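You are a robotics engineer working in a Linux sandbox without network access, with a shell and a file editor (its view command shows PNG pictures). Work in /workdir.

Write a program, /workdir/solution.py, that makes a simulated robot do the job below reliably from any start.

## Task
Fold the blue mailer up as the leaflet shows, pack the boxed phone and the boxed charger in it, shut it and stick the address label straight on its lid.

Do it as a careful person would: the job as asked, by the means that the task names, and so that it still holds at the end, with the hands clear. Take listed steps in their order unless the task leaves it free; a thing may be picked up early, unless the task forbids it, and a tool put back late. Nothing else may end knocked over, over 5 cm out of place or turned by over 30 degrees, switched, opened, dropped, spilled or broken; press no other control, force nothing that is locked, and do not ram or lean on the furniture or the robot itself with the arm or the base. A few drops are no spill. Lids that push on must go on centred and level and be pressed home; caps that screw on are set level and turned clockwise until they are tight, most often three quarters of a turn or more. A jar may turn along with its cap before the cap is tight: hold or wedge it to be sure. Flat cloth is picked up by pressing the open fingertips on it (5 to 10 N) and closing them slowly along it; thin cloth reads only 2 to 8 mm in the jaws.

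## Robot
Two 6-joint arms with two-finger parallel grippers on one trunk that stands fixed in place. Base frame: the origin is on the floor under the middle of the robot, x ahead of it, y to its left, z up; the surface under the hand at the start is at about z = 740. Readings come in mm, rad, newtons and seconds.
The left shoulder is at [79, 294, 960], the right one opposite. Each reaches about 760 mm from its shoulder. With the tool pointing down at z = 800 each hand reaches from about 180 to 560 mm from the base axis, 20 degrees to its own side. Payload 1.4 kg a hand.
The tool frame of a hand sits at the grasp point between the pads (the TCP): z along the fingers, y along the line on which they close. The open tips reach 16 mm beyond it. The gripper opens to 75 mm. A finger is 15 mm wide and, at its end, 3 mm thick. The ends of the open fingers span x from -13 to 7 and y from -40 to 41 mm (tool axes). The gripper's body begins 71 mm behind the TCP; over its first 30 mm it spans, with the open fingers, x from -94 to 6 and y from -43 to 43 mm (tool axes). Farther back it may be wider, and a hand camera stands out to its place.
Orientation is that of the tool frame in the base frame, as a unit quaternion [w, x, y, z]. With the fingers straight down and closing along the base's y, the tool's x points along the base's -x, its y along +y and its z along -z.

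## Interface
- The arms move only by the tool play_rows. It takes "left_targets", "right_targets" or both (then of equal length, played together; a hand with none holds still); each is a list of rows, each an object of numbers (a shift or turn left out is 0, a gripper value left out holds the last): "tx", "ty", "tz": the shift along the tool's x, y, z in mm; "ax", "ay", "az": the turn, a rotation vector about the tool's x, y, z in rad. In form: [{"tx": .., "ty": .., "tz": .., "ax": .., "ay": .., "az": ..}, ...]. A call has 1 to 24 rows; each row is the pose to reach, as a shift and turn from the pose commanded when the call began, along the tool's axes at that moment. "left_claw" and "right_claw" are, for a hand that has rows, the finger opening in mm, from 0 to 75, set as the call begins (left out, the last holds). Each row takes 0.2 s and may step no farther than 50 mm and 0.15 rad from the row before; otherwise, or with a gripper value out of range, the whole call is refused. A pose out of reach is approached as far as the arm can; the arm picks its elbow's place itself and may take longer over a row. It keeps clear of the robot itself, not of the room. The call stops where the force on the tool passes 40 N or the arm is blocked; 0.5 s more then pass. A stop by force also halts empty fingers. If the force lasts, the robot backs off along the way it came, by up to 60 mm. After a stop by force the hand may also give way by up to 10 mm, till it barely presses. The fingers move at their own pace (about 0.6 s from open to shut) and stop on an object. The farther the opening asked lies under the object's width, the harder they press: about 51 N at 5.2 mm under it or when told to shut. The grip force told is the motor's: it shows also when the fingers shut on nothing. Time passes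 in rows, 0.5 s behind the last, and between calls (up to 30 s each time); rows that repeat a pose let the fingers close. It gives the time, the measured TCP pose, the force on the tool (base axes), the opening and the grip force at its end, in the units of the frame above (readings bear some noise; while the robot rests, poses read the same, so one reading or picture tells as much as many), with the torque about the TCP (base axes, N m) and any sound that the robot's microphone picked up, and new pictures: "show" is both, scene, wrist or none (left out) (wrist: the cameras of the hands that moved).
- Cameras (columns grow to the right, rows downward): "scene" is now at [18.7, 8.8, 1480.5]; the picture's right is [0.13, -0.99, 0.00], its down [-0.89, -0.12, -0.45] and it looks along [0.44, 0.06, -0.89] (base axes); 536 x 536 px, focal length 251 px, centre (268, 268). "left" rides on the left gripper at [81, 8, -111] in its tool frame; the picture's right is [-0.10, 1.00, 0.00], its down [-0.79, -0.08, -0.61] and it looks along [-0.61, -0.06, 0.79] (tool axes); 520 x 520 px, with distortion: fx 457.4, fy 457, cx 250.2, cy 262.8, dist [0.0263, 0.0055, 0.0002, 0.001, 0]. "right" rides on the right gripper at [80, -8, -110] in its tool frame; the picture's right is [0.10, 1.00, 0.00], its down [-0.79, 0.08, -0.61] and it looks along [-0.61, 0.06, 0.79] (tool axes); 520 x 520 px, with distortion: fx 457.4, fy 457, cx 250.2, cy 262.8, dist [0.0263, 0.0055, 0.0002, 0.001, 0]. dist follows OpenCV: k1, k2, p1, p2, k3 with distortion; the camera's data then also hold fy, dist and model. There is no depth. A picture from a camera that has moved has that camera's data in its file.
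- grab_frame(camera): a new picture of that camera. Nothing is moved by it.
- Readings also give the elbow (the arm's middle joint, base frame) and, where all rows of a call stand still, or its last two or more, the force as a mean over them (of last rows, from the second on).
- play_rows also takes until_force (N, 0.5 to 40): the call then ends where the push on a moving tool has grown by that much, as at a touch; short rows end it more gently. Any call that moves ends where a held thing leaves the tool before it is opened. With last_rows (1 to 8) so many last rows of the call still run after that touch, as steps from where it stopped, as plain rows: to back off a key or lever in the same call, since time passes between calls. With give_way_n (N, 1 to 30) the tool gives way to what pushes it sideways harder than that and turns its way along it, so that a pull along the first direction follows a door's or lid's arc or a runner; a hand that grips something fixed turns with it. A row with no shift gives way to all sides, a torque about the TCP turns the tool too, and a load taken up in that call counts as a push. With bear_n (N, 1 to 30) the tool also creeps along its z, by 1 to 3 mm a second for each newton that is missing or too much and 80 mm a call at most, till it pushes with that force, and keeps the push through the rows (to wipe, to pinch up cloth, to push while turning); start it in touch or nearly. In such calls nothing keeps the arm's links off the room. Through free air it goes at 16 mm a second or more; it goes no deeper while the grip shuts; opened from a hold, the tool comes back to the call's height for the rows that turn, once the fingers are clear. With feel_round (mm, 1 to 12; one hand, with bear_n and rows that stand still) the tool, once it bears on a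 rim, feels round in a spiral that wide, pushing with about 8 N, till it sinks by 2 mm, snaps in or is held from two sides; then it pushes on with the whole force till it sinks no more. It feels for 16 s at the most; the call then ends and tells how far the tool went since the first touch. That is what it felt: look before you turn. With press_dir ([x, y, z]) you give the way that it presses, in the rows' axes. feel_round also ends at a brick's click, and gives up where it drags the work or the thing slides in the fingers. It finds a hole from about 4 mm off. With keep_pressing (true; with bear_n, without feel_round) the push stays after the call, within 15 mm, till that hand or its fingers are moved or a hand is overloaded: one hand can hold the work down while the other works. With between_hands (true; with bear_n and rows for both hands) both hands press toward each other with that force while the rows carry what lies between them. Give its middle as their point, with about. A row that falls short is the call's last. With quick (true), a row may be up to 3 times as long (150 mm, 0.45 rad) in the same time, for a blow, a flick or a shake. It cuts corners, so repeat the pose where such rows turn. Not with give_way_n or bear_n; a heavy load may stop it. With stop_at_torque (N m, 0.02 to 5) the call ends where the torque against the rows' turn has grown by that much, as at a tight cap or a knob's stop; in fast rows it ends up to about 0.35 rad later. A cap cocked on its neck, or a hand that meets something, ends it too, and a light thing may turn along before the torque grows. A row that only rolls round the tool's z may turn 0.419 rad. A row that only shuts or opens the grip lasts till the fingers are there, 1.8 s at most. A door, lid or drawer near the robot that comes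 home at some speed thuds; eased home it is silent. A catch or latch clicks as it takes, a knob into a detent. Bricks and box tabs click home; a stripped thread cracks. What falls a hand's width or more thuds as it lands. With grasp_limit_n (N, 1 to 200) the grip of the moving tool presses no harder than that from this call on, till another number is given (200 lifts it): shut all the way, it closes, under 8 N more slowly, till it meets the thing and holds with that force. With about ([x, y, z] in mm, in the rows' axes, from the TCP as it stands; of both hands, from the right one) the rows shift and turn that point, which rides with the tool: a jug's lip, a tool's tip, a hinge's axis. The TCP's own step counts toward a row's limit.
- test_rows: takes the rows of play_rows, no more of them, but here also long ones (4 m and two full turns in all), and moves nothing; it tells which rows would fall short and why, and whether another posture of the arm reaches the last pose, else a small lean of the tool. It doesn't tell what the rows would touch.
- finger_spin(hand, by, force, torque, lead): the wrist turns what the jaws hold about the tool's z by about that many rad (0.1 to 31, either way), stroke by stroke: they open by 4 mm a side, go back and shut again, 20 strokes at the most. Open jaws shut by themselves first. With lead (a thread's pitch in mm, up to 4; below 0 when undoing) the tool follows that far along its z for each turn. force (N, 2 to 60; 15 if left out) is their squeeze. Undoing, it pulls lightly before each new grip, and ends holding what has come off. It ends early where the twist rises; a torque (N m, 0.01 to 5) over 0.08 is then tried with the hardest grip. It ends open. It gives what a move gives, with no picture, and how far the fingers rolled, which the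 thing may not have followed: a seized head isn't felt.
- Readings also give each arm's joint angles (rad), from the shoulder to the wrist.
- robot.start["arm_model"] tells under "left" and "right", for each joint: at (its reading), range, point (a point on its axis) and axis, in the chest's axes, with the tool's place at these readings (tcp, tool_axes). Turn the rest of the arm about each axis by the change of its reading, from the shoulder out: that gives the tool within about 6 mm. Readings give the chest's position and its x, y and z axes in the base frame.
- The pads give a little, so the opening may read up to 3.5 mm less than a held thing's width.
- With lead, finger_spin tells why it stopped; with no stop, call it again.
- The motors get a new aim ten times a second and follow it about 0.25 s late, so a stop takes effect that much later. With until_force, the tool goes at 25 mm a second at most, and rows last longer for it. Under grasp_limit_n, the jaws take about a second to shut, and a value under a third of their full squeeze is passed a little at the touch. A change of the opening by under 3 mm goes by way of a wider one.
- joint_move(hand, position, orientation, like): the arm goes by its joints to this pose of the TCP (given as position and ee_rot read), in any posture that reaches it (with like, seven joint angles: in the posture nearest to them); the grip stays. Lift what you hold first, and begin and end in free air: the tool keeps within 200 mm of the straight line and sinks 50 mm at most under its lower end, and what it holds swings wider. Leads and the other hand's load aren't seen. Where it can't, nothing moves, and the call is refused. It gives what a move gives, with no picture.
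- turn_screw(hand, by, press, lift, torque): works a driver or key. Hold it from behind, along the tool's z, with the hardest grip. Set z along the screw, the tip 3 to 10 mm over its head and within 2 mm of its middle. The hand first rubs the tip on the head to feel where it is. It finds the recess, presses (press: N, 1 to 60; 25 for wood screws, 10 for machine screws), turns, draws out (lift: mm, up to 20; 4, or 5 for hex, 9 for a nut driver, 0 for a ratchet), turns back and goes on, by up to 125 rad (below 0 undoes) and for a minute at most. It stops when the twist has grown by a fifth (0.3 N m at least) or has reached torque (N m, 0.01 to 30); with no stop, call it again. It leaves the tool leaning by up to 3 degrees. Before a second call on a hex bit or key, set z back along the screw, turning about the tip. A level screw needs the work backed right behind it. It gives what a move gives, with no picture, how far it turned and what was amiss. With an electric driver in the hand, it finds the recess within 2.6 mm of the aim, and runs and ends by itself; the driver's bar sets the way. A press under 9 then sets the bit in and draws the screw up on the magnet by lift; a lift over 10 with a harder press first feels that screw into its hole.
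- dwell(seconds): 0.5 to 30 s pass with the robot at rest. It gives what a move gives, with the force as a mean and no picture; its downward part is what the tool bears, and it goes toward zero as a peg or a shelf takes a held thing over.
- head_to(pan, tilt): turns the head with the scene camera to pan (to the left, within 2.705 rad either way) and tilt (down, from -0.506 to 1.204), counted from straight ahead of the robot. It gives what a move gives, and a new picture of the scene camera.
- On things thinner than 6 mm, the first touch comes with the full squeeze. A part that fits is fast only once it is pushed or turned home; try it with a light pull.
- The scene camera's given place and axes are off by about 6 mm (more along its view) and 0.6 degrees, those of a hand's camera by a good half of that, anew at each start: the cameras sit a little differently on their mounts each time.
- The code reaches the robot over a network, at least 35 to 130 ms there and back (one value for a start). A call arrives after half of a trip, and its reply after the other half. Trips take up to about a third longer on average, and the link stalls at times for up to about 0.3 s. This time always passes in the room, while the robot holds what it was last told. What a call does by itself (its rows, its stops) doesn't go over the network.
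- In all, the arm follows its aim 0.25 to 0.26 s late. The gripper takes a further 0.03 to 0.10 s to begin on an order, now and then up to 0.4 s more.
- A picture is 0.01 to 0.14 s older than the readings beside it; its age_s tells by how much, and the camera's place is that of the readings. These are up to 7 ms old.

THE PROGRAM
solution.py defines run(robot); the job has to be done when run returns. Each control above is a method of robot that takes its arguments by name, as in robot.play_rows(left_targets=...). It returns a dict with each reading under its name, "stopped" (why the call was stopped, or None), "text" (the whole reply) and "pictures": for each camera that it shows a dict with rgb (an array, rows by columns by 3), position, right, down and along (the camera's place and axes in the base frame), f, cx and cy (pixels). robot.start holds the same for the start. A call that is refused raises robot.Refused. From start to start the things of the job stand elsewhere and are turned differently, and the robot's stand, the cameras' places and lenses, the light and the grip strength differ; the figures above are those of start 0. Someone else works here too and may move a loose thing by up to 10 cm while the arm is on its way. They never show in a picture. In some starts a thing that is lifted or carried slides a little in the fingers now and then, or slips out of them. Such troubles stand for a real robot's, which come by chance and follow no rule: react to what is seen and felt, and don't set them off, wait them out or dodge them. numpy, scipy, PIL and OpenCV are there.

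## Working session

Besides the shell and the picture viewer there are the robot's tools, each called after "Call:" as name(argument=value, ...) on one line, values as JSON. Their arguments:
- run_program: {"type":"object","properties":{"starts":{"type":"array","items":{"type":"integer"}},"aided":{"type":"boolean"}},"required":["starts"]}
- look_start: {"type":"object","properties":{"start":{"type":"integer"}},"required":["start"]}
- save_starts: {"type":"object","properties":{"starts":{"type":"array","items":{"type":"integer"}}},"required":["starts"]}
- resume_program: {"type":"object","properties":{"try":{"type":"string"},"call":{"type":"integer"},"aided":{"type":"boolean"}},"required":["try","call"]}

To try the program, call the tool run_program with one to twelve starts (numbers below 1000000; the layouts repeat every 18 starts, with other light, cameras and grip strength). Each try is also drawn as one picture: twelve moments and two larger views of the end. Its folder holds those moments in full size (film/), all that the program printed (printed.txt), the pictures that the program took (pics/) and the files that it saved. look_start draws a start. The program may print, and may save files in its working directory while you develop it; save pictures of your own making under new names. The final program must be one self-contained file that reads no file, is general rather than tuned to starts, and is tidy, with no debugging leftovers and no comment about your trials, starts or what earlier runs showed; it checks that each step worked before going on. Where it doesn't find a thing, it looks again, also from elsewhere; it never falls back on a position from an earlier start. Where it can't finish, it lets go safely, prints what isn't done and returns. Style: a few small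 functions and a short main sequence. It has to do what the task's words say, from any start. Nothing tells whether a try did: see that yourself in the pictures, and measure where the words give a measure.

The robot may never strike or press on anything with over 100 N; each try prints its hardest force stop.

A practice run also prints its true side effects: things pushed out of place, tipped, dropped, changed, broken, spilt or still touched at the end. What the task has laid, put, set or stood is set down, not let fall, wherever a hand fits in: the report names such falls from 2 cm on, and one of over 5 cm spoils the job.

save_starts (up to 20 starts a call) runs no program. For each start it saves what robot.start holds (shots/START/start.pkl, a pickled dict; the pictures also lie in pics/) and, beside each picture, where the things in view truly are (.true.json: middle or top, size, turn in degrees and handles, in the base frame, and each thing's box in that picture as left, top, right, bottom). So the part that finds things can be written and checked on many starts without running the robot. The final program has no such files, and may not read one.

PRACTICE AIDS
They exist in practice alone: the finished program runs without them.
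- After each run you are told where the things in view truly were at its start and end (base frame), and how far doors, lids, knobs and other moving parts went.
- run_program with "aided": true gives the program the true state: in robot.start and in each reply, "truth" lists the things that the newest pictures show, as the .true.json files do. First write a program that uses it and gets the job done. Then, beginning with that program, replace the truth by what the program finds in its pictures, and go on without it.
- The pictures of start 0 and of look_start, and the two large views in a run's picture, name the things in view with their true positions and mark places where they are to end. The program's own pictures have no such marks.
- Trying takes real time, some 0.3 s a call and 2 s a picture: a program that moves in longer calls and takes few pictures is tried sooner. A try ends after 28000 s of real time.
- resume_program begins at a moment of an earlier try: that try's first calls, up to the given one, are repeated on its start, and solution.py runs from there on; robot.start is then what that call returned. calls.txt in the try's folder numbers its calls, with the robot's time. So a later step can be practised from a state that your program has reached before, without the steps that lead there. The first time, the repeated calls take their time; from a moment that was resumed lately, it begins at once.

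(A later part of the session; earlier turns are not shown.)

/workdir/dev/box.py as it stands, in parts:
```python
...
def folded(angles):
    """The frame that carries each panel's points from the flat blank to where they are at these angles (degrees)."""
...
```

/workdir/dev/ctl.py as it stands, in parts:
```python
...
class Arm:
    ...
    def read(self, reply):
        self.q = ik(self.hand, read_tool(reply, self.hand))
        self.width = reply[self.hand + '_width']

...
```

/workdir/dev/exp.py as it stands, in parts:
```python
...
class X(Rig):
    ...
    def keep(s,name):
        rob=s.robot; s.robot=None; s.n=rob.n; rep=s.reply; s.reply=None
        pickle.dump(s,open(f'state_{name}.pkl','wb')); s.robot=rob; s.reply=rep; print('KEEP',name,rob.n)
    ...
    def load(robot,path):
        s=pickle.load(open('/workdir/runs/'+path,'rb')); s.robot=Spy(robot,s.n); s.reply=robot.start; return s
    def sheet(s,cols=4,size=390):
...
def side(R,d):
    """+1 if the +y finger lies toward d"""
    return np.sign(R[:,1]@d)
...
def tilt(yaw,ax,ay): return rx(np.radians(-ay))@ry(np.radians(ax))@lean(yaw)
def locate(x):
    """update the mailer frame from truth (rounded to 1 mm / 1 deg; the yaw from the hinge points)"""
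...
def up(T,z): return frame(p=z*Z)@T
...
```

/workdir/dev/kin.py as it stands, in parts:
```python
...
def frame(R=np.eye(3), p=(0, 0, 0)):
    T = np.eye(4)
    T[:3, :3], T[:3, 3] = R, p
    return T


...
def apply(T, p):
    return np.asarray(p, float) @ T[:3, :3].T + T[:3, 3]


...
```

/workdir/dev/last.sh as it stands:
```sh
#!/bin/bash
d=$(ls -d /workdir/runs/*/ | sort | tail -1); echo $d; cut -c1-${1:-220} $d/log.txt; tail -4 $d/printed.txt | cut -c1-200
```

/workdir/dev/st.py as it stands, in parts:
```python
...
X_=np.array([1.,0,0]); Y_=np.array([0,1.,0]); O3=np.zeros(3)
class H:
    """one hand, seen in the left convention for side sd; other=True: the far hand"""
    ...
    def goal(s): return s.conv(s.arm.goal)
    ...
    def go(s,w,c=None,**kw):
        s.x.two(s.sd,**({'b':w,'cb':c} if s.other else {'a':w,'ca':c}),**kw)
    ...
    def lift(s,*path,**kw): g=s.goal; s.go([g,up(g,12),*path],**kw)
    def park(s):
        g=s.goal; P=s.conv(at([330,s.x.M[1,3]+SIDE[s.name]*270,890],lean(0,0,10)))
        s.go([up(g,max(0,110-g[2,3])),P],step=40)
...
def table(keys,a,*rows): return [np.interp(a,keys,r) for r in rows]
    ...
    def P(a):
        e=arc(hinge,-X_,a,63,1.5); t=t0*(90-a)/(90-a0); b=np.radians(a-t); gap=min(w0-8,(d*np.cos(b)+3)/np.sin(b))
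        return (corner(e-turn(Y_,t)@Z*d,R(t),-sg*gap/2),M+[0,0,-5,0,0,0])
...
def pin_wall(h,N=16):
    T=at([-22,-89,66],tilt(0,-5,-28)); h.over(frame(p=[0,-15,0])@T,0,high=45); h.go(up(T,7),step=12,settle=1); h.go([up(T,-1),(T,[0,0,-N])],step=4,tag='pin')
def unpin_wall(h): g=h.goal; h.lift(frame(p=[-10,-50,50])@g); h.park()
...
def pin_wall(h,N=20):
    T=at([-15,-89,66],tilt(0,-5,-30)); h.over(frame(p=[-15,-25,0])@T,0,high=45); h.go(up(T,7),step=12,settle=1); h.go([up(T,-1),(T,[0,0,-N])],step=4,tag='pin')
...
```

Call:
resume_program(try="064_start0", call=263, aided=true)

```text
start 0: the program ran to its end; ended at 615 s after 18 calls; force stops 0; side effects: none; picture: runs/065_start0/film.png
truly, at the start (base frame, mm): blue mailer middle [376.0, 36.0, 741.0], turned -86.0 degrees; boxed phone middle [547.0, -158.0, 749.0], turned 46.0 degrees; blue mailer inside top [380.0, 37.0, 743.0], turned -86.0 degrees; boxed charger middle [366.0, -279.0, 750.0], turned 77.0 degrees; address label middle [414.0, 384.0, 815.0], turned -90.0 degrees; blue mailer left wall top middle [363.0, 196.0, 741.0], turned to -0.0 degrees (shut 90.0, open 0.0); blue mailer left outer wall middle [366.0, 161.0, 741.0], turned to -0.0 degrees (shut 90.0, open 0.0); blue mailer left inner wall middle [360.0, 229.0, 741.0], turned to -0.0 degrees (shut 90.0, open 0.0); blue mailer left front ear middle [286.0, 142.0, 741.0], turned to -0.0 degrees (shut 90.0, open 0.0); blue mailer left back ear middle [448.0, 155.0, 741.0], turned to 0.0 degrees (shut 90.0, open 0.0); blue mailer front wall middle [293.0, 30.0, 741.0], turned to 0.0 degrees (shut 90.0, open 0.0); blue mailer right front ear middle [303.0, -82.0, 741.0], turned to -0.0 degrees (shut 90.0, open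 0.0); blue mailer back wall middle [459.0, 43.0, 741.0], turned to -0.0 degrees (shut 90.0, open 0.0); blue mailer left lid wing middle [531.0, 154.0, 741.0], turned to 0.0 degrees (shut 90.0, open 0.0); label feeder middle [457.0, 384.0, 777.0], turned -90.0 degrees; blue mailer right inner wall middle [391.0, -157.0, 741.0], turned to -0.0 degrees (shut 90.0, open 0.0)
truly, at the end (base frame, mm): blue mailer middle [381.0, 18.0, 741.0], turned -92.0 degrees; boxed phone middle [381.0, 19.0, 752.0], turned 178.0 degrees; blue mailer inside top [385.0, 18.0, 743.0], turned -92.0 degrees; boxed charger middle [380.0, 17.0, 772.0], turned 178.0 degrees; address label middle [414.0, 384.0, 815.0], turned -90.0 degrees; blue mailer right lid wing middle [427.0, -89.0, 854.0], turned to 0.9 degrees (shut 90.0, open 0.0); blue mailer right wall top middle [379.0, -72.0, 805.0], turned to 88.4 degrees (shut 90.0, open 0.0); label feeder middle [457.0, 384.0, 777.0], turned -90.0 degrees; blue mailer left lid wing middle [431.0, 121.0, 854.0], turned to 5.4 degrees (shut 90.0, open 0.0); blue mailer right outer wall middle [379.0, -76.0, 773.0], turned to 89.6 degrees (shut 90.0, open 0.0); blue mailer right inner wall middle [379.0, -69.0, 774.0], turned to 90.9 degrees (shut 90.0, open 0.0); blue mailer left wall top middle [384.0, 108.0, 805.0], turned to 88.9 degrees (shut 90.0, open 0.0); blue mailer left outer wall middle [384.0, 111.0, 773.0], turned to 89.6 degrees (shut 90.0, open 0.0); blue mailer left inner wall middle [384.0, 104.0, 774.0], turned to 90.4 degrees (shut 90.0, open 0.0); blue mailer tuck flap middle [429.0, 16.0, 932.0], turned to -0.3 degrees (shut 90.0, open 0.0); blue mailer lid middle [430.0, 16.0, 854.0], turned to 0.1 degrees (shut 90.0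, open 0.0)
truly, parts that move: blue mailer left wall top turns from 90 (shut) to 0 (open) degrees: -0 at the start, -0 to 89.1 on the way, 88.9 at the end; blue mailer left outer wall turns from 90 (shut) to 0 (open) degrees: -0 at the start, -0 to 89.6 on the way, 89.6 at the end; blue mailer left inner wall turns from 90 (shut) to 0 (open) degrees: -0 at the start, -0 to 90.4 on the way, 90.4 at the end; blue mailer left front ear turns from 90 (shut) to 0 (open) degrees: -0 at the start, -0 to -0 on the way, -0 at the end; blue mailer left back ear turns from 90 (shut) to 0 (open) degrees: 0 at the start, 0 to 0 on the way, 0 at the end; blue mailer front wall turns from 90 (shut) to 0 (open) degrees: 0 at the start, 0 to 84.3 on the way, 83.3 at the end; blue mailer right front ear turns from 90 (shut) to 0 (open) degrees: -0 at the start, -0 to -0 on the way, -0 at the end; blue mailer back wall turns from 90 (shut) to 0 (open) degrees: -0 at the start, -0 to 91.2 on the way, 91.2 at the end
```

```bash
/workdir/dev/last.sh 190
```

```text
/workdir/runs/065_start0/
    located 264 [384.4  30. ] -2.2 M[384, 30, 741] -2 t0 F=83 Lid=-2
268 pin        r [-10.5 -21.4  43.4] e[-2.5 -3.4  1.4] f[  0.5   0.2 -16. ] w0 r13 | M[384, 30, 741] -2 t0 F=83 B=83 Lid=-2 
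272 w50        l [ 54.8 108.7 102.1] e[7.8 4.7 2.1] f[-2.4 -3.4 -1.9] w30 r8 | M[384, 30, 741] -2 t0 F=83 B=91 Lid=9 lw=15 l.fing~wing+:0
273 w95        l [ 69.6  82.3 106.4] e[11.6  2.3  6.4] f[-0.4 -4.3 -3.5] w62 r11 | M[380, 29, 741] 1 t0 F=83 B=91 Lid=10 lw=10 l.fing~lid:0 l.fing~wing+:0
274 w130       l [ 83.9  70.5 109.3] e[20.9 14.5  9.3] f[ 1.1 -7.2 -9.2] w62 r11 | M[386, 22, 743] -4 t1 F=83 B=91 Lid=10 lw=15 l.fing~lid:3 l.fing~tuck:0
275 squeeze    l [ 69.1  70.2 105.6] e[11.1 14.2  5.6] f[ 0.2 -5.5 -7.3] w0 r8 | M[385, 18, 741] -4 t0 F=83 B=91 lw=8 l.fing~tuck:0
277 off        l [ 13.9 168.8 149.5] e[-0.1  2.8 -0.5] f[ 0.5 -1.  -0.8] w44 r5 | M[381, 18, 741] -2 t0 F=83 B=91 lw=5 
    located 281 [381.3  18. ] -2.0 M[381, 18, 741] -2 t0 lw=5
```

```bash
cd /workdir/dev; cat >> st.py <<'E'
def wing(x,sd):
    w=H(x,sd); R=tilt(-90,0,47); sg=side(R,-X_); P=lambda a,b,g,fx=0,fy=0:(at([a,b,98],R,sg*g/2),[fx,fy,0])
    w.go([up(w.goal,max(0,130-w.goal[2,3])),frame(p=[0,60,25])@P(80,120,30)[0]],30,step=35); w.go(P(80,120,30),step=15,settle=1)
    w.go([P(55,121,30,-2),P(35,121,30,-3.5),P(20,119,30,-4,-.5)],step=8,tag='w30'); w.go([P(8,112,30,-3.5,-1.5),P(2,102,30,-2.5,-2.5)],step=6,tag='w60')
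    w.go([P(4,92,70,-1.5,-3),P(9,79,70,0,-3)],70,step=8,tag='w95'); w.go([P(16,66,70,1,-2.5),P(23,56,70,1.5,-1.5)],step=6,tag='w130',show='scene')
    G=at([51,56,98],R); w.go(G,0,step=4,hold=9,grasp_limit_n=30,tag='squeeze')
    G=frame(p=[-14,0,0])@G; w.go(G,44,hold=2,grasp_limit_n=200); w.go([frame(p=-75*R[:,2])@G,frame(p=[-30,110,50])@G],step=15,tag='off',show='scene')
def TKF(tau,lid,back=90): return folded({'back':back,'lid':lid,'tuck':tau})['tuck']
def shut(x,y=0):
    w=H(x,1,True)
    def V(lid,phi,g,f=1.,back=20,fx=0):
        F=folded({'back':91,'lid':lid-6})['lid']; R=tilt(90,-phi,-12); return (at(apply(F,[215-back,y,0]),R,side(R,X_)*g/2),f*2*F[:3,2]+fx*X_)
    A=V(-3,0,75,0)[0]; w.go([frame(p=[-40,-60,60])@A,frame(p=[3,0,50])@A],75,step=25); w.go(frame(p=[3,0,0])@A,step=15,settle=1,tag='astride')
    w.go([V(10,0,75),V(25,0,75),V(40,0,75),V(53,0,75)],step=10,tag='l53',show='scene')
    w.go(V(54,10,45),45,step=5,tag='w45'); w.go([V(55,25,45,fx=1.5)],step=5,tag='phi25'); w.go([V(56,30,27,fx=2.5)],27,step=4,hold=1,tag='w27',show='scene')
    w.go([V(64,35,27,fx=2.5),V(73,40,27,fx=2)],step=6,tag='l73',show='scene')
    w.go([V(76,15,60,1.5)],60,step=6,tag='open'); w.go([V(85,0,60,2),V(95,-5,60,3)],step=6,tag='l95'); w.go(V(96,-5,60,7),step=4,hold=2,tag='home',show='scene')
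    w.lift(up(w.goal,90),step=10,tag='off',show='scene')
E
```

```text
(no output)
```

Call:
resume_program(try="064_start0", call=263, aided=true)

```text
start 0: the program ran to its end; ended at 619 s after 19 calls; force stops 0; side effects: none; picture: runs/066_start0/film.png
truly, at the start (base frame, mm): blue mailer middle [376.0, 36.0, 741.0], turned -86.0 degrees; boxed phone middle [547.0, -158.0, 749.0], turned 46.0 degrees; blue mailer inside top [380.0, 37.0, 743.0], turned -86.0 degrees; boxed charger middle [366.0, -279.0, 750.0], turned 77.0 degrees; address label middle [414.0, 384.0, 815.0], turned -90.0 degrees; blue mailer left wall top middle [363.0, 196.0, 741.0], turned to -0.0 degrees (shut 90.0, open 0.0); blue mailer left outer wall middle [366.0, 161.0, 741.0], turned to -0.0 degrees (shut 90.0, open 0.0); blue mailer left inner wall middle [360.0, 229.0, 741.0], turned to -0.0 degrees (shut 90.0, open 0.0); blue mailer left front ear middle [286.0, 142.0, 741.0], turned to -0.0 degrees (shut 90.0, open 0.0); blue mailer left back ear middle [448.0, 155.0, 741.0], turned to 0.0 degrees (shut 90.0, open 0.0); blue mailer front wall middle [293.0, 30.0, 741.0], turned to 0.0 degrees (shut 90.0, open 0.0); blue mailer right front ear middle [303.0, -82.0, 741.0], turned to -0.0 degrees (shut 90.0, open 0.0); blue mailer back wall middle [459.0, 43.0, 741.0], turned to -0.0 degrees (shut 90.0, open 0.0); blue mailer left lid wing middle [531.0, 154.0, 741.0], turned to 0.0 degrees (shut 90.0, open 0.0); label feeder middle [457.0, 384.0, 777.0], turned -90.0 degrees; blue mailer right inner wall middle [391.0, -157.0, 741.0], turned to -0.0 degrees (shut 90.0, open 0.0)
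truly, at the end (base frame, mm): blue mailer middle [384.0, 30.0, 741.0], turned -92.0 degrees; boxed phone middle [383.0, 30.0, 752.0], turned 178.0 degrees; blue mailer inside top [388.0, 30.0, 743.0], turned -92.0 degrees; boxed charger middle [382.0, 27.0, 772.0], turned 177.0 degrees; address label middle [414.0, 384.0, 815.0], turned -90.0 degrees; label feeder middle [457.0, 384.0, 777.0], turned -90.0 degrees; blue mailer left lid wing middle [432.0, 130.0, 855.0], turned to 32.9 degrees (shut 90.0, open 0.0); blue mailer right lid wing middle [437.0, -77.0, 854.0], turned to 0.9 degrees (shut 90.0, open 0.0); blue mailer left wall top middle [387.0, 120.0, 805.0], turned to 88.9 degrees (shut 90.0, open 0.0); blue mailer right wall top middle [381.0, -60.0, 805.0], turned to 88.4 degrees (shut 90.0, open 0.0); blue mailer left outer wall middle [387.0, 123.0, 773.0], turned to 89.5 degrees (shut 90.0, open 0.0); blue mailer right outer wall middle [381.0, -64.0, 773.0], turned to 89.5 degrees (shut 90.0, open 0.0); blue mailer left inner wall middle [387.0, 116.0, 774.0], turned to 90.4 degrees (shut 90.0, open 0.0); blue mailer right inner wall middle [381.0, -56.0, 774.0], turned to 90.9 degrees (shut 90.0, open 0.0); blue mailer tuck flap middle [444.0, 28.0, 932.0], turned to 0.7 degrees (shut 90.0, open 0.0); blue mailer lid middle [441.0, 28.0, 854.0], turned to 1.4 degrees (shut 90.0, open 0.0)
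truly, parts that move: blue mailer left wall top turns from 90 (shut) to 0 (open) degrees: -0 at the start, -0 to 89 on the way, 88.9 at the end; blue mailer left outer wall turns from 90 (shut) to 0 (open) degrees: -0 at the start, -0 to 89.6 on the way, 89.5 at the end; blue mailer left inner wall turns from 90 (shut) to 0 (open) degrees: -0 at the start, -0 to 90.4 on the way, 90.4 at the end; blue mailer left front ear turns from 90 (shut) to 0 (open) degrees: -0 at the start, -0 to -0 on the way, -0 at the end; blue mailer left back ear turns from 90 (shut) to 0 (open) degrees: 0 at the start, 0 to 0 on the way, 0 at the end; blue mailer front wall turns from 90 (shut) to 0 (open) degrees: 0 at the start, 0 to 83.3 on the way, 83.3 at the end; blue mailer right front ear turns from 90 (shut) to 0 (open) degrees: -0 at the start, -0 to -0 on the way, -0 at the end; blue mailer back wall turns from 90 (shut) to 0 (open) degrees: -0 at the start, -0 to 91.2 on the way, 86.5 at the end
```

```bash
/workdir/dev/last.sh 190
```

```text
/workdir/runs/066_start0/
    located 264 [384.4  30. ] -2.2 M[384, 30, 741] -2 t0 F=83 Lid=-2
268 pin        r [-10.1 -21.   43.5] e[-2.1 -3.   1.5] f[  0.6   0.2 -16.1] w0 r13 | M[384, 30, 741] -2 t0 F=83 B=83 Lid=-2 
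272 w30        l [ 16.4 119.1  93.1] e[-18.6   0.1  -4.9] f[-1.5 -1.  -0.4] w30 r7 | M[384, 30, 741] -2 t0 F=83 B=91 lw=43 
273 w60        l [  5.6 100.3  96.2] e[-11.4  -1.7  -1.8] f[-1.5 -1.8  0.4] w30 r7 | M[384, 30, 741] -2 t0 F=83 B=91 Lid=2 lw=67 l.fing~wing+:3
274 w95        l [ 42.1  66.8 102.8] e[ -1.9 -12.2   4.8] f[-0.1  0.1  1.1] w70 r6 | M[384, 30, 741] -2 t0 F=83 B=88 lw=33 
275 w130       l [ 68.1  48.6 104.2] e[10.1 -7.4  6.2] f[ 0.6 -0.5 -1.7] w70 r8 | M[384, 30, 741] -2 t0 F=83 B=88 Lid=-4 lw=33 l.body~tuck:0
276 squeeze    l [ 50.5  51.7 102.3] e[-0.5 -4.3  4.3] f[ 0.3  0.1 -1.3] w35 r2 | M[384, 30, 741] -2 t0 F=83 B=86 Lid=-4 Tk=4 lw=33 l.fing~lid:0 l.fing~tuck:0 l.fing~wing+:0 l.body~tuck:0
278 off        l [  6.2 167.1 149.4] e[-0.8  1.1  1.4] f[ 0.3 -0.4 -0.1] w44 r5 | M[384, 30, 741] -2 t0 F=83 B=86 lw=33 
    located 282 [384.  30.] -2.0 M[384, 30, 741] -2 t0 lw=33
```

```bash
cd /workdir/dev; cat >> st.py <<'E'
def wing(x,sd):
    w=H(x,sd); R=tilt(-90,0,50); sg=side(R,-X_)
    def P(a,f=1.):
        hx,r,g=table([-30,0,20,60,100,140],a,[62,54,45,45,49,50],[38,38,38,37,36,34],[0,1.2,2.2,2.2,2.2,1.8]); a=np.radians(a); n=np.array([np.cos(a),np.sin(a),0])
        return (at(np.array([hx,82.5,108])+r*np.array([-np.sin(a),np.cos(a),0])+5*n,R,sg*31),-f*g*n)
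    A=P(-28,0)[0]; w.go([up(w.goal,max(0,130-w.goal[2,3])),frame(p=[0,60,25])@A],62,step=35); w.go(A,step=15,settle=1)
    w.go([P(0),P(15),P(30)],step=8,tag='w30'); w.go([P(45),P(60)],step=6,tag='w60')
    w.go([P(80),P(100)],step=8,tag='w100'); w.go([P(120),P(140)],step=6,tag='w140',show='scene')
    G=at([51,58,108],R); w.go(G,0,step=4,hold=9,grasp_limit_n=30,tag='squeeze')
    G=frame(p=[-14,0,0])@G; w.go(G,44,hold=2,grasp_limit_n=200); w.go([frame(p=-75*R[:,2])@G,frame(p=[-30,110,50])@G],step=15,tag='off',show='scene')
E
```

```text
(no output)
```

Call:
resume_program(try="064_start0", call=263, aided=true)

```text
start 0: the program ran to its end; ended at 725 s after 63 calls; force stops 0; side effects: pc mailer left roll is still touched; picture: runs/067_start0/film.png
truly, at the start (base frame, mm): blue mailer middle [376.0, 36.0, 741.0], turned -86.0 degrees; boxed phone middle [547.0, -158.0, 749.0], turned 46.0 degrees; blue mailer inside top [380.0, 37.0, 743.0], turned -86.0 degrees; boxed charger middle [366.0, -279.0, 750.0], turned 77.0 degrees; address label middle [414.0, 384.0, 815.0], turned -90.0 degrees; blue mailer left wall top middle [363.0, 196.0, 741.0], turned to -0.0 degrees (shut 90.0, open 0.0); blue mailer left outer wall middle [366.0, 161.0, 741.0], turned to -0.0 degrees (shut 90.0, open 0.0); blue mailer left inner wall middle [360.0, 229.0, 741.0], turned to -0.0 degrees (shut 90.0, open 0.0); blue mailer left front ear middle [286.0, 142.0, 741.0], turned to -0.0 degrees (shut 90.0, open 0.0); blue mailer left back ear middle [448.0, 155.0, 741.0], turned to 0.0 degrees (shut 90.0, open 0.0); blue mailer front wall middle [293.0, 30.0, 741.0], turned to 0.0 degrees (shut 90.0, open 0.0); blue mailer right front ear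 middle [303.0, -82.0, 741.0], turned to -0.0 degrees (shut 90.0, open 0.0); blue mailer back wall middle [459.0, 43.0, 741.0], turned to -0.0 degrees (shut 90.0, open 0.0); blue mailer left lid wing middle [531.0, 154.0, 741.0], turned to 0.0 degrees (shut 90.0, open 0.0); label feeder middle [457.0, 384.0, 777.0], turned -90.0 degrees; blue mailer right inner wall middle [391.0, -157.0, 741.0], turned to -0.0 degrees (shut 90.0, open 0.0)
truly, at the end (base frame, mm): blue mailer middle [383.0, 31.0, 741.0], turned -92.0 degrees; boxed phone middle [382.0, 32.0, 752.0], turned 177.0 degrees; blue mailer inside top [387.0, 31.0, 743.0], turned -92.0 degrees; boxed charger middle [380.0, 29.0, 772.0], turned 177.0 degrees; address label middle [414.0, 384.0, 815.0], turned -90.0 degrees; blue mailer left wall top middle [387.0, 121.0, 804.0], turned to 90.5 degrees (shut 90.0, open 0.0); blue mailer left front ear middle [355.0, 122.0, 774.0], turned to 89.4 degrees (shut 90.0, open 0.0); blue mailer left outer wall middle [387.0, 124.0, 773.0], turned to 89.5 degrees (shut 90.0, open 0.0); blue mailer left inner wall middle [387.0, 117.0, 774.0], turned to 88.9 degrees (shut 90.0, open 0.0); blue mailer left back ear middle [419.0, 120.0, 774.0], turned to 89.4 degrees (shut 90.0, open 0.0); blue mailer left lid wing middle [431.0, 109.0, 857.0], turned to 94.7 degrees (shut 90.0, open 0.0); blue mailer front wall middle [329.0, 33.0, 773.0], turned to 83.7 degrees (shut 90.0, open 0.0); blue mailer tuck flap middle [449.0, 28.0, 929.0], turned to 29.0 degrees (shut 90.0, open 0.0); blue mailer back wall middle [438.0, 29.0, 773.0], turned to 83.7 degrees (shut 90.0, open 0.0); blue mailer lid middle [450.0, 28.0, 853.0], turned to -3.3 degrees (shut 90.0, open 0.0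); blue mailer right wall top middle [380.0, -59.0, 805.0], turned to 87.5 degrees (shut 90.0, open 0.0)
truly, parts that move: blue mailer left wall top turns from 90 (shut) to 0 (open) degrees: -0 at the start, -0 to 90.5 on the way, 90.5 at the end; blue mailer left outer wall turns from 90 (shut) to 0 (open) degrees: -0 at the start, -0 to 89.6 on the way, 89.5 at the end; blue mailer left inner wall turns from 90 (shut) to 0 (open) degrees: -0 at the start, -0 to 90.5 on the way, 88.9 at the end; blue mailer left front ear turns from 90 (shut) to 0 (open) degrees: -0 at the start, -0 to 89.4 on the way, 89.4 at the end; blue mailer left back ear turns from 90 (shut) to 0 (open) degrees: 0 at the start, 0 to 89.4 on the way, 89.4 at the end; blue mailer front wall turns from 90 (shut) to 0 (open) degrees: 0 at the start, 0 to 83.7 on the way, 83.7 at the end; blue mailer right front ear turns from 90 (shut) to 0 (open) degrees: -0 at the start, -0 to -0 on the way, -0 at the end; blue mailer back wall turns from 90 (shut) to 0 (open) degrees: -0 at the start, -0 to 91.2 on the way, 83.7 at the end
```

```bash
/workdir/dev/last.sh 190
```

```text
/workdir/runs/067_start0/
    located 264 [384.4  30. ] -2.2 M[384, 30, 741] -2 t0 F=83 Lid=-2
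268 pin        r [-10.9 -20.5  43.4] e[-2.9 -2.5  1.4] f[  0.5   0.  -15.8] w0 r13 | M[384, 30, 741] -2 t0 F=83 B=83 Lid=-2 
272 w30        l [ 65.8 117.8 108.4] e[4.3 0.2 0.4] f[-2.7 -1.2 -0.6] w61 r10 | M[384, 30, 741] -2 t0 F=83 B=91 Lid=8 lw=19 l.fing~wing+:0
273 w60        l [ 49.2 105.3 109.6] e[2.7 0.  1.6] f[-1.4 -2.2 -0.7] w62 r11 | M[384, 30, 741] -2 t0 F=83 B=91 Lid=6 lw=59 l.fing~wing+:3
274 w100       l [ 47.4  78.5 110.7] e[ 3.7 -2.7  2.7] f[-0.7 -1.3 -0.1] w62 r4 | M[384, 30, 741] -2 t0 F=83 B=91 Lid=3 lw=108 l.fing~wing+:4
275 w140       l [ 59.4  57.6 109.4] e[ 4.1 -2.1  1.4] f[ 1.  -1.  -0.5] w62 r10 | M[384, 30, 741] -2 t0 F=83 B=91 Lid=-2 lw=145 l.fing~wing+:3
276 squeeze    l [ 51.   59.5 106.6] e[ 0.   1.5 -1.4] f[-0.1 -0.4 -0.3] w6 r6 | M[384, 30, 741] -2 t0 F=83 B=89 lw=172 l.fing~lid:0 l.fing~tuck:0 l.fing~wing+:0
278 off        l [  6.2 168.6 159.1] e[-0.8  0.6  1.1] f[0.1 0.1 0.7] w44 r4 | M[384, 30, 741] -2 t0 F=83 B=89 lw=95 
    located 282 [384.  30.] -2.0 M[384, 30, 741] -2 t0 lw=95
286 pin        l [-10.3  19.1  42.3] e[-2.3  1.1  0.3] f[  0.6  -0.3 -15.8] w0 r11 | M[384, 30, 741] -2 t0 F=83 B=89 lw=95 
290 w30        r [  63.1 -117.6  105. ] e[ 1.7  0.1 -3. ] f[-2.7  0.4  0.8] w62 r9 | M[384, 30, 741] -2 t0 F=83 B=91 Lid=6 lw=95 rw=29 r.fing~wing-:2
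291 w60        r [  48.7 -104.6  108.8] e[2.3 0.8 0.8] f[-1.2  2.1 -0.6] w62 r11 | M[384, 30, 741] -2 t0 F=83 B=91 Lid=6 lw=95 rw=61 r.fing~wing-:4
292 w100       r [ 47.7 -79.3 111. ] e[4.  1.9 3. ] f[-0.1  2.  -0.9] w62 r4 | M[384, 30, 741] -2 t0 F=83 B=91 Lid=2 lw=95 rw=106 r.fing~wing-:4
293 w140       r [ 56.4 -59.  107.9] e[ 1.1  0.7 -0.1] f[ 1.2  1.2 -0.6] w62 r7 | M[384, 30, 741] -2 t0 F=83 B=91 Lid=-2 lw=95 rw=138 r.fing~wing-:2
294 squeeze    r [ 51.6 -58.5 106.4] e[ 0.6 -0.5 -1.6] f[-0.3 -0.1 -0.1] w6 r4 | M[384, 30, 741] -2 t0 F=83 B=89 Lid=2 Tk=-4 lw=95 rw=172 r.fing~lid:0 r.fing~tuck:0 r.fing~wing-:0
296 off        r [   6.1 -169.   155.5] e[-0.9 -1.  -2.5] f[-0.6 -1.3  2.7] w44 r5 | M[384, 30, 741] -2 t0 F=83 B=89 lw=95 rw=95 
    located 300 [384.  30.] -2.0 M[384, 30, 741] -2 t0 lw=95 rw=95
KEEP wings 300
304 pin        l [-16.2  91.4  64.2] e[-1.2  2.4 -1.8] f[  0.1   0.2 -19. ] w0 r16 | M[384, 30, 741] -2 t0 F=83 B=89 lw=95 rw=95 
307 astride    r [ 51.6 -34.4 196.8] e[ 0.   0.6 -1.1] f[ 0.3  0.4 -0.8] w36 r3 | M[384, 30, 741] -2 t0 F=84 B=89 lw=95 rw=95 
308 pinch      r [ 51.7 -34.  197. ] e[ 0.1  1.  -0.9] f[ 0.1 -0.1  0.2] w2 r2 | M[384, 30, 742] -2 t0 F=84 B=89 Lid=2 lw=95 rw=95 r.fing~tuck:0
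309 t40        r [ 30.9 -34.5 190.1] e[-6.1  0.5 -1. ] f[ 3.1  2.1 -1.7] w2 r6 | M[384, 30, 741] -2 t0 F=84 B=89 Lid=4 Tk=33 lw=95 rw=95 r.fing~tuck:0
310 t82        r [ 26.7 -32.9 170.7] e[-3.5  2.1 -1.7] f[ 0.9 -0.1  0.4] w2 r4 | M[385, 31, 742] -2 t0 F=84 B=88 Lid=2 Tk=76 lw=95 rw=95 r.fing~tuck:0
311 open       r [ 16.7 -32.9 159.5] e[-1.5  2.1  1.5] f[-0.6 -0.5 -2.3] w30 r3 | M[385, 31, 741] -2 t0 F=84 B=88 Lid=7 Tk=64 lw=95 rw=95 r.fing~tuck:0
312 t120       r [ 19.1 -34.1 148.6] e[12.8  0.9 20.9] f[ 2.1  2.2 -6.4] w56 r1 | M[385, 31, 741] -2 t0 F=84 B=88 Lid=6 Tk=56 lw=95 rw=95 r.fing~tuck:0
313 t140       r [ 33.8 -35.7 138.9] e[18.3 -0.7 20.5] f[-0.1  0.1 -4.5] w56 r6 | M[385, 31, 741] -2 t0 F=84 B=88 Lid=8 Tk=49 lw=95 rw=95 r.fing~lid:2 r.fing~tuck:0
314 off        r [-47.5 -75.6 192.8] e[ 1.2 -0.6  1.5] f[-1.4 -1.2  0.8] w55 r5 | M[383, 31, 741] -2 t0 F=84 B=91 Tk=38 lw=95 rw=95 
KEEP tuck 314
MARGIN None right 0.012930208429147383
317 astride    r [ 29.2   2.6 149.3] e[0.5 2.6 5.4] f[-0.6  0.4 -2.3] w75 r12 | M[384, 31, 741] -2 t0 F=84 B=84 Lid=-16 Tk=27 lw=95 rw=95 
318 l53        r [-58.   -3.5 110.5] e[-12.   -3.5  -8.8] f[ 0.3 -0.5  1.7] w75 r7 | M[384, 31, 741] -2 t0 F=84 B=84 Lid=-3 lw=95 rw=95 
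319 w45        r [-44.6  -4.2 105.6] e[-12.9  -5.1  -8.8] f[ 0.1 -0.3  1.5] w45 r7 | M[384, 31, 741] -2 t0 F=84 B=84 Lid=-3 lw=95 rw=95 
320 phi25      r [-35.2  -0.4 101.5] e[-4.4 -2.4 -6.4] f[ 0.2 -0.1  0.4] w45 r6 | M[384, 31, 741] -2 t0 F=84 B=84 Lid=-3 lw=95 rw=95 
321 w27        r [-23.3  -1.4 105.4] e[-0.3 -2.8 -4.1] f[ 0.2 -0.   0.4] w27 r2 | M[384, 31, 741] -2 t0 F=84 B=84 Lid=-3 Tk=29 lw=95 rw=95 
322 l73        r [-35.4  -2.5  80.2] e[-1.2 -4.3 -7. ] f[-0.3 -0.3  0.7] w27 r4 | M[383, 31, 741] -2 t0 B=84 Lid=-3 Tk=29 lw=95 rw=95 
323 open       r [-65.9  -7.1  73. ] e[-11.5  -8.7 -11.2] f[ 0.   0.3 -0.8] w60 r8 | M[383, 31, 741] -2 t0 B=84 Lid=-3 Tk=29 lw=95 rw=95 
324 l95        r [-63.4 -10.1  50.5] e[ -3.3  -9.5 -17.7] f[-0.1  0.2  0.1] w60 r10 | M[383, 31, 741] -2 t0 B=84 Lid=-3 Tk=29 lw=95 rw=95 
325 home       r [-69.1 -20.9  30.2] e[ -8.9 -20.4 -36.6] f[ 0.1 -0.3  0. ] w60 r3 | M[383, 31, 741] -2 t0 F=84 B=84 Lid=-3 Tk=29 lw=95 rw=95 
326 off        r [-60.4  -2.5 156.2] e[-0.2 -2.  -0.5] f[ 0.1 -0.1  1.8] w60 r3 | M[383, 31, 741] -2 t0 F=84 B=84 Lid=-3 Tk=29 lw=95 rw=95 
KEEP shut 326
```

```bash
cd /workdir/dev
cat >> st.py <<'E'
def tuck(x,y=-35,r=34):
    w=H(x,1,True); z=np.array([-1,1,0])/2**.5; R0=np.c_[np.cross(Z,z),Z,z]; R=lambda t:TKF(t,0)[:3,:3]@R0
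    P=lambda t,b,l,fx:(TKF(t,l,b)@at([215+r,y,1.5],R0),[fx,0,0,0,-150*min(1,t/15),0])
    A=P(0,87,0,0)[0]; w.go([frame(p=[-60,-150,10])@A,frame(p=[0,-60,35])@A],50,step=30); w.go(A,step=15,settle=1,tag='astride')
    w.go(A,0,hold=4,grasp_limit_n=45,tag='pinch'); w.go([P(20,85,-2,.7),P(50,83,-6,1.5)],step=8,tag='t50'); w.go([P(75,83,-9,2),P(96,83,-12,2)],step=8,tag='t96',show='scene')
    def Q(t,b,l,hand,g,f,fx=0): F=TKF(t,l,b); return (at(apply(F,[215+r+3,y,0]),R(hand),-g/2),f*F[:3,2]+fx*X_)
    w.go(Q(98,83,-8,77,9,2.5,1.5),9,step=8,grasp_limit_n=200,tag='o9'); w.go(Q(103,85,-3,75,17,3.5,1),17,step=8,tag='o17'); w.go(Q(112,87,0,70,27,4,.5),27,step=8,tag='o27')
    w.go([Q(125,87,0,60,27,4.2)],step=6,tag='t125'); w.go(Q(142,85,-3,55,27,4.2),step=6,tag='t142')
    w.go([Q(120,86,0,55,27,2),Q(95,87,0,55,27,.5),Q(80,87,0,55,27,0)],step=12,tag='back'); g=w.goal
    w.go([frame(p=-50*g[:3,2]+[-10,0,0])@g],40,step=15,tag='off',show='scene')
def shut(x,y=-25):
    w=H(x,1,True)
    def V(lid,phi,g,f=1.,back=17,fx=0,ay=-15):
        F=folded({'back':91,'lid':lid-1})['lid']; R=tilt(90,-phi,ay); return (at(apply(F,[215-back,y,0]),R,side(R,X_)*g/2),f*1.6*F[:3,2]+fx*X_)
    A=V(-24,10,0,0,ay=-30)[0]; w.go([frame(p=[-90,-130,20])@A,frame(p=[0,-110,10])@A],0,step=25); w.go(A,step=15,settle=1,tag='behind')
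    w.go([V(0,8,0,.5,ay=-28),V(15,5,0,ay=-24),V(32,0,0,ay=-18),V(47,-5,0)],step=10,tag='l47')
    w.go(V(48,-5,28),28,step=15); w.go(V(48,-5,55),55,step=15,tag='w55',show='scene')
    w.go(V(49,12,55),step=6,tag='phi12'); w.go([V(50,22,45,fx=1)],45,step=6,tag='w45'); w.go([V(50,32,35,fx=2)],35,step=6,tag='w35'); w.go([V(50,38,26,fx=2.5)],26,step=6,hold=1,tag='w26',show='scene')
    w.go([V(58,42,26,fx=2.5),V(68,45,26,fx=2.5)],step=6,tag='l68',show='scene')
    w.go([V(70,25,36,1.3,fx=1)],36,step=8); w.go([V(72,5,55,1.5)],55,step=8,tag='open'); w.go([V(80,0,55,2),V(89,-3,55,3)],step=6,tag='l89'); w.go(V(90,-3,55,7),step=4,hold=2,tag='home',show='scene')
    w.lift(up(w.goal,70),step=10,tag='off',show='scene')
E
cat > ../solution.py <<'E'
import sys; sys.path.insert(0,'/workdir/dev')
from st import *
QUIET+=['lfe','lbe','rfe','rbe','lo','ro','li','ri','lt','rt']
def run(robot):
    x=X.load(robot,'067_start0/state_wings.pkl')
    try:
        locate(x); h=H(x,-1,True)
        pin_wall(h); tuck(x); x.keep('tuck')
        if x.A['tuck']>55: shut(x); x.keep('shut')
    finally: x.sheet()
E
```

```text
(no output)
```

Call:
resume_program(try="067_start0", call=300, aided=true)

```text
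start 0: the program ran to its end; ended at 697 s after 18 calls; force stops 0; side effects: pc mailer left roll is still touched; picture: runs/068_start0/film.png
truly, at the start (base frame, mm): blue mailer middle [376.0, 36.0, 741.0], turned -86.0 degrees; boxed phone middle [547.0, -158.0, 749.0], turned 46.0 degrees; blue mailer inside top [380.0, 37.0, 743.0], turned -86.0 degrees; boxed charger middle [366.0, -279.0, 750.0], turned 77.0 degrees; address label middle [414.0, 384.0, 815.0], turned -90.0 degrees; blue mailer left wall top middle [363.0, 196.0, 741.0], turned to -0.0 degrees (shut 90.0, open 0.0); blue mailer left outer wall middle [366.0, 161.0, 741.0], turned to -0.0 degrees (shut 90.0, open 0.0); blue mailer left inner wall middle [360.0, 229.0, 741.0], turned to -0.0 degrees (shut 90.0, open 0.0); blue mailer left front ear middle [286.0, 142.0, 741.0], turned to -0.0 degrees (shut 90.0, open 0.0); blue mailer left back ear middle [448.0, 155.0, 741.0], turned to 0.0 degrees (shut 90.0, open 0.0); blue mailer front wall middle [293.0, 30.0, 741.0], turned to 0.0 degrees (shut 90.0, open 0.0); blue mailer right front ear middle [303.0, -82.0, 741.0], turned to -0.0 degrees (shut 90.0, open 0.0); blue mailer back wall middle [459.0, 43.0, 741.0], turned to -0.0 degrees (shut 90.0, open 0.0); blue mailer left lid wing middle [531.0, 154.0, 741.0], turned to 0.0 degrees (shut 90.0, open 0.0); label feeder middle [457.0, 384.0, 777.0], turned -90.0 degrees; blue mailer right inner wall middle [391.0, -157.0, 741.0], turned to -0.0 degrees (shut 90.0, open 0.0)
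truly, at the end (base frame, mm): blue mailer middle [385.0, 31.0, 741.0], turned -91.0 degrees; boxed phone middle [383.0, 31.0, 752.0], turned 178.0 degrees; blue mailer inside top [389.0, 31.0, 743.0], turned -91.0 degrees; boxed charger middle [381.0, 28.0, 772.0], turned 178.0 degrees; address label middle [414.0, 384.0, 815.0], turned -90.0 degrees; blue mailer left wall top middle [387.0, 121.0, 805.0], turned to 90.0 degrees (shut 90.0, open 0.0); blue mailer left front ear middle [355.0, 122.0, 774.0], turned to 89.5 degrees (shut 90.0, open 0.0); blue mailer left outer wall middle [387.0, 124.0, 773.0], turned to 89.5 degrees (shut 90.0, open 0.0); blue mailer left inner wall middle [387.0, 117.0, 774.0], turned to 89.3 degrees (shut 90.0, open 0.0); blue mailer left lid wing middle [413.0, 110.0, 854.0], turned to 94.8 degrees (shut 90.0, open 0.0); blue mailer right lid wing middle [409.0, -50.0, 854.0], turned to 94.8 degrees (shut 90.0, open 0.0); blue mailer tuck flap middle [411.0, 30.0, 922.0], turned to 48.3 degrees (shut 90.0, open 0.0); blue mailer front wall middle [330.0, 32.0, 772.0], turned to 83.5 degrees (shut 90.0, open 0.0); blue mailer lid middle [434.0, 29.0, 854.0], turned to 1.0 degrees (shut 90.0, open 0.0); blue mailer back wall middle [436.0, 29.0, 773.0], turned to 90.7 degrees (shut 90.0, open 0.0); label feeder middle [457.0, 384.0, 777.0], turned -90.0 degrees
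truly, parts that move: blue mailer left wall top turns from 90 (shut) to 0 (open) degrees: -0 at the start, -0 to 90 on the way, 90 at the end; blue mailer left outer wall turns from 90 (shut) to 0 (open) degrees: -0 at the start, -0 to 89.6 on the way, 89.5 at the end; blue mailer left inner wall turns from 90 (shut) to 0 (open) degrees: -0 at the start, -0 to 90.5 on the way, 89.3 at the end; blue mailer left front ear turns from 90 (shut) to 0 (open) degrees: -0 at the start, -0 to 89.5 on the way, 89.5 at the end; blue mailer left back ear turns from 90 (shut) to 0 (open) degrees: 0 at the start, 0 to 0 on the way, 0 at the end; blue mailer front wall turns from 90 (shut) to 0 (open) degrees: 0 at the start, 0 to 83.5 on the way, 83.5 at the end; blue mailer right front ear turns from 90 (shut) to 0 (open) degrees: -0 at the start, -0 to -0 on the way, -0 at the end; blue mailer back wall turns from 90 (shut) to 0 (open) degrees: -0 at the start, -0 to 91.2 on the way, 90.7 at the end
```

```bash
/workdir/dev/last.sh 190
```

```text
/workdir/runs/068_start0/
    located 301 [384.  30.] -2.0 M[384, 30, 741] -2 t0 lw=95 rw=95
305 pin        l [-15.5  90.9  64.3] e[-0.5  1.9 -1.7] f[ -0.1   0.6 -18. ] w0 r14 | M[384, 30, 741] -2 t0 F=83 B=89 lw=95 rw=95 
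308 astride    r [ 63.4 -34.1 196.8] e[ 1.5  0.9 -1.8] f[ 0.3  0.4 -0.8] w50 r7 | M[384, 30, 741] -2 t0 F=83 B=89 lw=95 rw=95 
309 pinch      r [ 62.  -32.7 198.9] e[0.1 2.3 0.3] f[ 0.1 -0.3  0.3] w2 r1 | M[384, 30, 741] -2 t0 F=83 B=89 Lid=-3 lw=95 rw=95 r.fing~tuck:0
310 t50        r [ 58.8 -34.4 190. ] e[-2.6  0.6  1. ] f[ 4.2  1.9 -1.5] w2 r6 | M[384, 30, 741] -2 t0 F=84 B=84 Lid=-4 Tk=47 lw=95 rw=95 r.fing~tuck:0
311 t96        r [ 56.6 -33.2 165.8] e[-2.3  1.8 -0.8] f[ 2.1 -0.6  0.5] w2 r5 | M[385, 30, 741] -1 t0 F=84 B=83 Lid=-9 Tk=93 lw=95 rw=95 r.fing~tuck:0
312 o9         r [ 49.  -35.7 161.9] e[ 1.2 -0.7 -0.7] f[-1.5 -1.8 -1.6] w8 r6 | M[385, 31, 741] -1 t0 F=84 B=83 Lid=5 Tk=79 lw=95 rw=95 r.fing~tuck:0
313 o17        r [ 33.4 -36.8 157.4] e[ 1.5 -1.8  3.6] f[-0.6 -1.4 -3. ] w17 r4 | M[385, 31, 741] -1 t0 F=84 B=84 Lid=12 Tk=71 lw=95 rw=95 r.fing~tuck:0
314 o27        r [ 25.6 -36.3 153.1] e[ 5.5 -1.3 11.7] f[-0.5 -0.9 -4.3] w27 r4 | M[385, 31, 741] -1 t0 F=84 B=86 Lid=11 Tk=70 lw=95 rw=95 r.fing~tuck:0
315 t125       r [ 34.2 -36.1 156.8] e[13.  -1.1 22.1] f[ 0.9  0.7 -5.3] w27 r2 | M[385, 31, 741] -1 t0 F=84 B=86 Lid=5 Tk=69 lw=95 rw=95 r.fing~tuck:0
316 t142       r [ 52.8 -36.1 154.7] e[17.1 -1.1 26.7] f[ 1.3  0.8 -5.1] w27 r6 | M[385, 31, 741] -1 t0 F=84 B=86 Tk=66 lw=95 rw=95 r.fing~tuck:0 r.fing~wing-:4
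317 back       r [ 17.2 -36.  165.5] e[ 0.5 -1.   2.1] f[ 2.1  2.3 -2.3] w27 r4 | M[385, 31, 741] -1 t0 F=84 B=91 Lid=5 Tk=50 lw=95 rw=95 r.fing~tuck:0
318 off        r [-22.  -70.8 186.6] e[ 0.3 -0.4  3. ] f[-1.4 -1.5  1. ] w40 r4 | M[385, 31, 741] -1 t0 F=84 B=91 Tk=48 lw=95 rw=95 
KEEP tuck 318
```

```bash
cd /workdir/dev; python3 - <<'E'
s=open('st.py').read()
i=s.rindex("    w.go(V(49,12,55)"); j=s.rindex("    w.go([V(70,25,36")
s=s[:i]+"""    w.go(V(48,12,55,fx=1,fz=-1.5),step=6,tag='phi12'); w.go([V(48,22,47,fx=2.5,fz=-2.5)],47,step=6,tag='w47'); w.go([V(48,32,38,fx=4,fz=-3)],38,step=6,tag='w38'); w.go([V(48,40,28,fx=5.5,fz=-3)],28,step=6,hold=1,tag='w28',show='scene')
    w.go([V(58,45,28,fx=6,fz=-2),V(68,48,28,fx=6,fz=-1)],step=6,tag='l68',show='scene')
"""+s[j:]
s=s.replace("back=17,fx=0,ay=-15):","back=17,fx=0,ay=-15,fz=0):").replace("f*1.6*F[:3,2]+fx*X_)","f*2*F[:3,2]+fx*X_+fz*Z)")
open('st.py','w').write(s)
E
cat > ../solution.py <<'E'
import sys; sys.path.insert(0,'/workdir/dev')
from st import *
QUIET+=['lfe','lbe','rfe','rbe','lo','ro','li','ri','lt','rt']
def run(robot):
    x=X.load(robot,'068_start0/state_tuck.pkl')
    try:
        shut(x); x.keep('shut'); h=H(x,-1,True); unpin_wall(h); H(x,1,True).park(); locate(x)
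    finally: x.sheet()
E
```

```text
(no output)
```

Call:
resume_program(try="068_start0", call=318, aided=true)

```text
start 0: the program ran to its end; ended at 743 s after 20 calls; force stops 0; side effects: none; picture: runs/069_start0/film.png
truly, at the start (base frame, mm): blue mailer middle [376.0, 36.0, 741.0], turned -86.0 degrees; boxed phone middle [547.0, -158.0, 749.0], turned 46.0 degrees; blue mailer inside top [380.0, 37.0, 743.0], turned -86.0 degrees; boxed charger middle [366.0, -279.0, 750.0], turned 77.0 degrees; address label middle [414.0, 384.0, 815.0], turned -90.0 degrees; blue mailer left wall top middle [363.0, 196.0, 741.0], turned to -0.0 degrees (shut 90.0, open 0.0); blue mailer left outer wall middle [366.0, 161.0, 741.0], turned to -0.0 degrees (shut 90.0, open 0.0); blue mailer left inner wall middle [360.0, 229.0, 741.0], turned to -0.0 degrees (shut 90.0, open 0.0); blue mailer left front ear middle [286.0, 142.0, 741.0], turned to -0.0 degrees (shut 90.0, open 0.0); blue mailer left back ear middle [448.0, 155.0, 741.0], turned to 0.0 degrees (shut 90.0, open 0.0); blue mailer front wall middle [293.0, 30.0, 741.0], turned to 0.0 degrees (shut 90.0, open 0.0); blue mailer right front ear middle [303.0, -82.0, 741.0], turned to -0.0 degrees (shut 90.0, open 0.0); blue mailer back wall middle [459.0, 43.0, 741.0], turned to -0.0 degrees (shut 90.0, open 0.0); blue mailer left lid wing middle [531.0, 154.0, 741.0], turned to 0.0 degrees (shut 90.0, open 0.0); label feeder middle [457.0, 384.0, 777.0], turned -90.0 degrees; blue mailer right inner wall middle [391.0, -157.0, 741.0], turned to -0.0 degrees (shut 90.0, open 0.0)
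truly, at the end (base frame, mm): blue mailer middle [339.0, 30.0, 741.0], turned -118.0 degrees; address label middle [414.0, 384.0, 815.0], turned -90.0 degrees; label feeder middle [457.0, 384.0, 777.0], turned -90.0 degrees; blue mailer right wall top middle [297.0, -50.0, 805.0], turned to 87.0 degrees (shut 90.0, open 0.0); blue mailer right lid wing middle [299.0, -39.0, 816.0], turned to 94.7 degrees (shut 90.0, open 0.0); blue mailer left wall top middle [380.0, 110.0, 805.0], turned to 90.3 degrees (shut 90.0, open 0.0); blue mailer right outer wall middle [296.0, -53.0, 773.0], turned to 89.6 degrees (shut 90.0, open 0.0); blue mailer left outer wall middle [382.0, 113.0, 773.0], turned to 89.6 degrees (shut 90.0, open 0.0); blue mailer tuck flap middle [288.0, 57.0, 866.0], turned to 34.0 degrees (shut 90.0, open 0.0); blue mailer lid middle [348.0, 26.0, 835.0], turned to 51.5 degrees (shut 90.0, open 0.0); blue mailer front wall middle [290.0, 56.0, 773.0], turned to 83.6 degrees (shut 90.0, open 0.0); blue mailer back wall middle [384.0, 7.0, 773.0], turned to 91.2 degrees (shut 90.0, open 0.0)
truly, parts that move: blue mailer left wall top turns from 90 (shut) to 0 (open) degrees: -0 at the start, -0 to 90.3 on the way, 90.3 at the end; blue mailer left outer wall turns from 90 (shut) to 0 (open) degrees: -0 at the start, -0 to 89.6 on the way, 89.6 at the end; blue mailer left inner wall turns from 90 (shut) to 0 (open) degrees: -0 at the start, -0 to 90.5 on the way, 89.1 at the end; blue mailer left front ear turns from 90 (shut) to 0 (open) degrees: -0 at the start, -0 to -0 on the way, -0 at the end; blue mailer left back ear turns from 90 (shut) to 0 (open) degrees: 0 at the start, 0 to 0 on the way, 0 at the end; blue mailer front wall turns from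 90 (shut) to 0 (open) degrees: 0 at the start, 0 to 83.6 on the way, 83.6 at the end; blue mailer right front ear turns from 90 (shut) to 0 (open) degrees: -0 at the start, -0 to -0 on the way, -0 at the end; blue mailer back wall turns from 90 (shut) to 0 (open) degrees: -0 at the start, -0 to 91.2 on the way, 91.2 at the end
```

```bash
/workdir/dev/last.sh 190
```

```text
/workdir/runs/069_start0/
321 behind     r [ 86.4 -23.  140.3] e[0.5 2.  0.3] f[ 0.4 -0.1 -0.6] w0 r6 | M[385, 31, 741] -1 t0 F=84 B=91 Tk=48 lw=95 
322 l47        r [  0.3 -25.4 123.7] e[10.  -0.4  1.4] f[-2.8  0.8 -2.3] w0 r4 | M[375, 29, 741] -7 t0 F=84 B=91 Lid=34 Tk=48 lw=95 r.fing~lid:0 r.fing~tuck:2
324 w55        r [-30.3 -24.5 120.5] e[ 7.9  1.1 -3.1] f[-2.5  0.1 -0.2] w55 r8 | M[343, 29, 741] -25 t0 F=84 B=91 Lid=47 Tk=48 rw=95 
325 phi12      r [-39.8 -23.2 115.2] e[-2.2  0.3 -0.6] f[ 0.1 -0.2 -2.6] w55 r7 | M[343, 29, 741] -25 t0 F=84 B=91 Lid=58 Tk=48 rw=95 
326 w47        r [-30.4 -28.8 109.3] e[ 2.1 -6.  -3.5] f[-0.5  0.2 -1.3] w46 r6 | M[343, 29, 741] -25 t0 F=84 B=91 Lid=58 Tk=47 rw=95 r.fing~tuck:2
327 w38        r [-23.3 -30.2 108.9] e[ 3.6 -7.8 -2.6] f[-0.1  0.1 -1.1] w37 r3 | M[343, 29, 741] -25 t0 F=84 B=91 Lid=52 Tk=47 rw=95 r.fing~tuck:0
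328 w28        r [-16.5 -30.2 105.4] e[ 5.  -7.5 -7.2] f[-0.5 -0.4  0.8] w28 r4 | M[343, 29, 741] -25 t0 F=84 B=91 Tk=47 r.fing~tuck:0
329 l68        r [-23.5 -27.7  94.9] e[12.5 -5.4  8.1] f[ 0.2  0.2 -1.8] w28 r7 | M[343, 29, 741] -25 t0 B=91 Lid=66 Tk=47 r.fing~lid:3 r.fing~tuck:0
331 open       r [-51.5 -25.9  84.7] e[ 4.7 -1.6 -4.4] f[-1.8 -0.1 -1.2] w54 r6 | M[339, 30, 741] -28 t0 B=91 Lid=78 Tk=47 
332 l89        r [-55.8 -25.1  71.9] e[4.9 0.3 3.5] f[-0.7  0.9 -8.1] w55 r11 | M[339, 30, 741] -28 t0 B=91 Lid=85 Tk=30 
333 home       r [-54.9 -26.6  69.2] e[ 5.9 -1.2  2.2] f[ -0.5   0.7 -16.2] w55 r18 | M[339, 30, 741] -28 t0 F=84 B=91 Lid=87 Tk=16 
334 off        r [-60.4 -27.6 137.5] e[ 0.3 -2.3  0.5] f[-0.1  0.2  0.9] w55 r5 | M[339, 30, 741] -28 t0 F=84 B=91 Lid=52 Tk=34 rw=95 
KEEP shut 334
    located 338 [338.8  30.4] -27.5 M[339, 30, 741] -28 t0 F=84 B=91 Lid=52 Tk=34 rw=95
```

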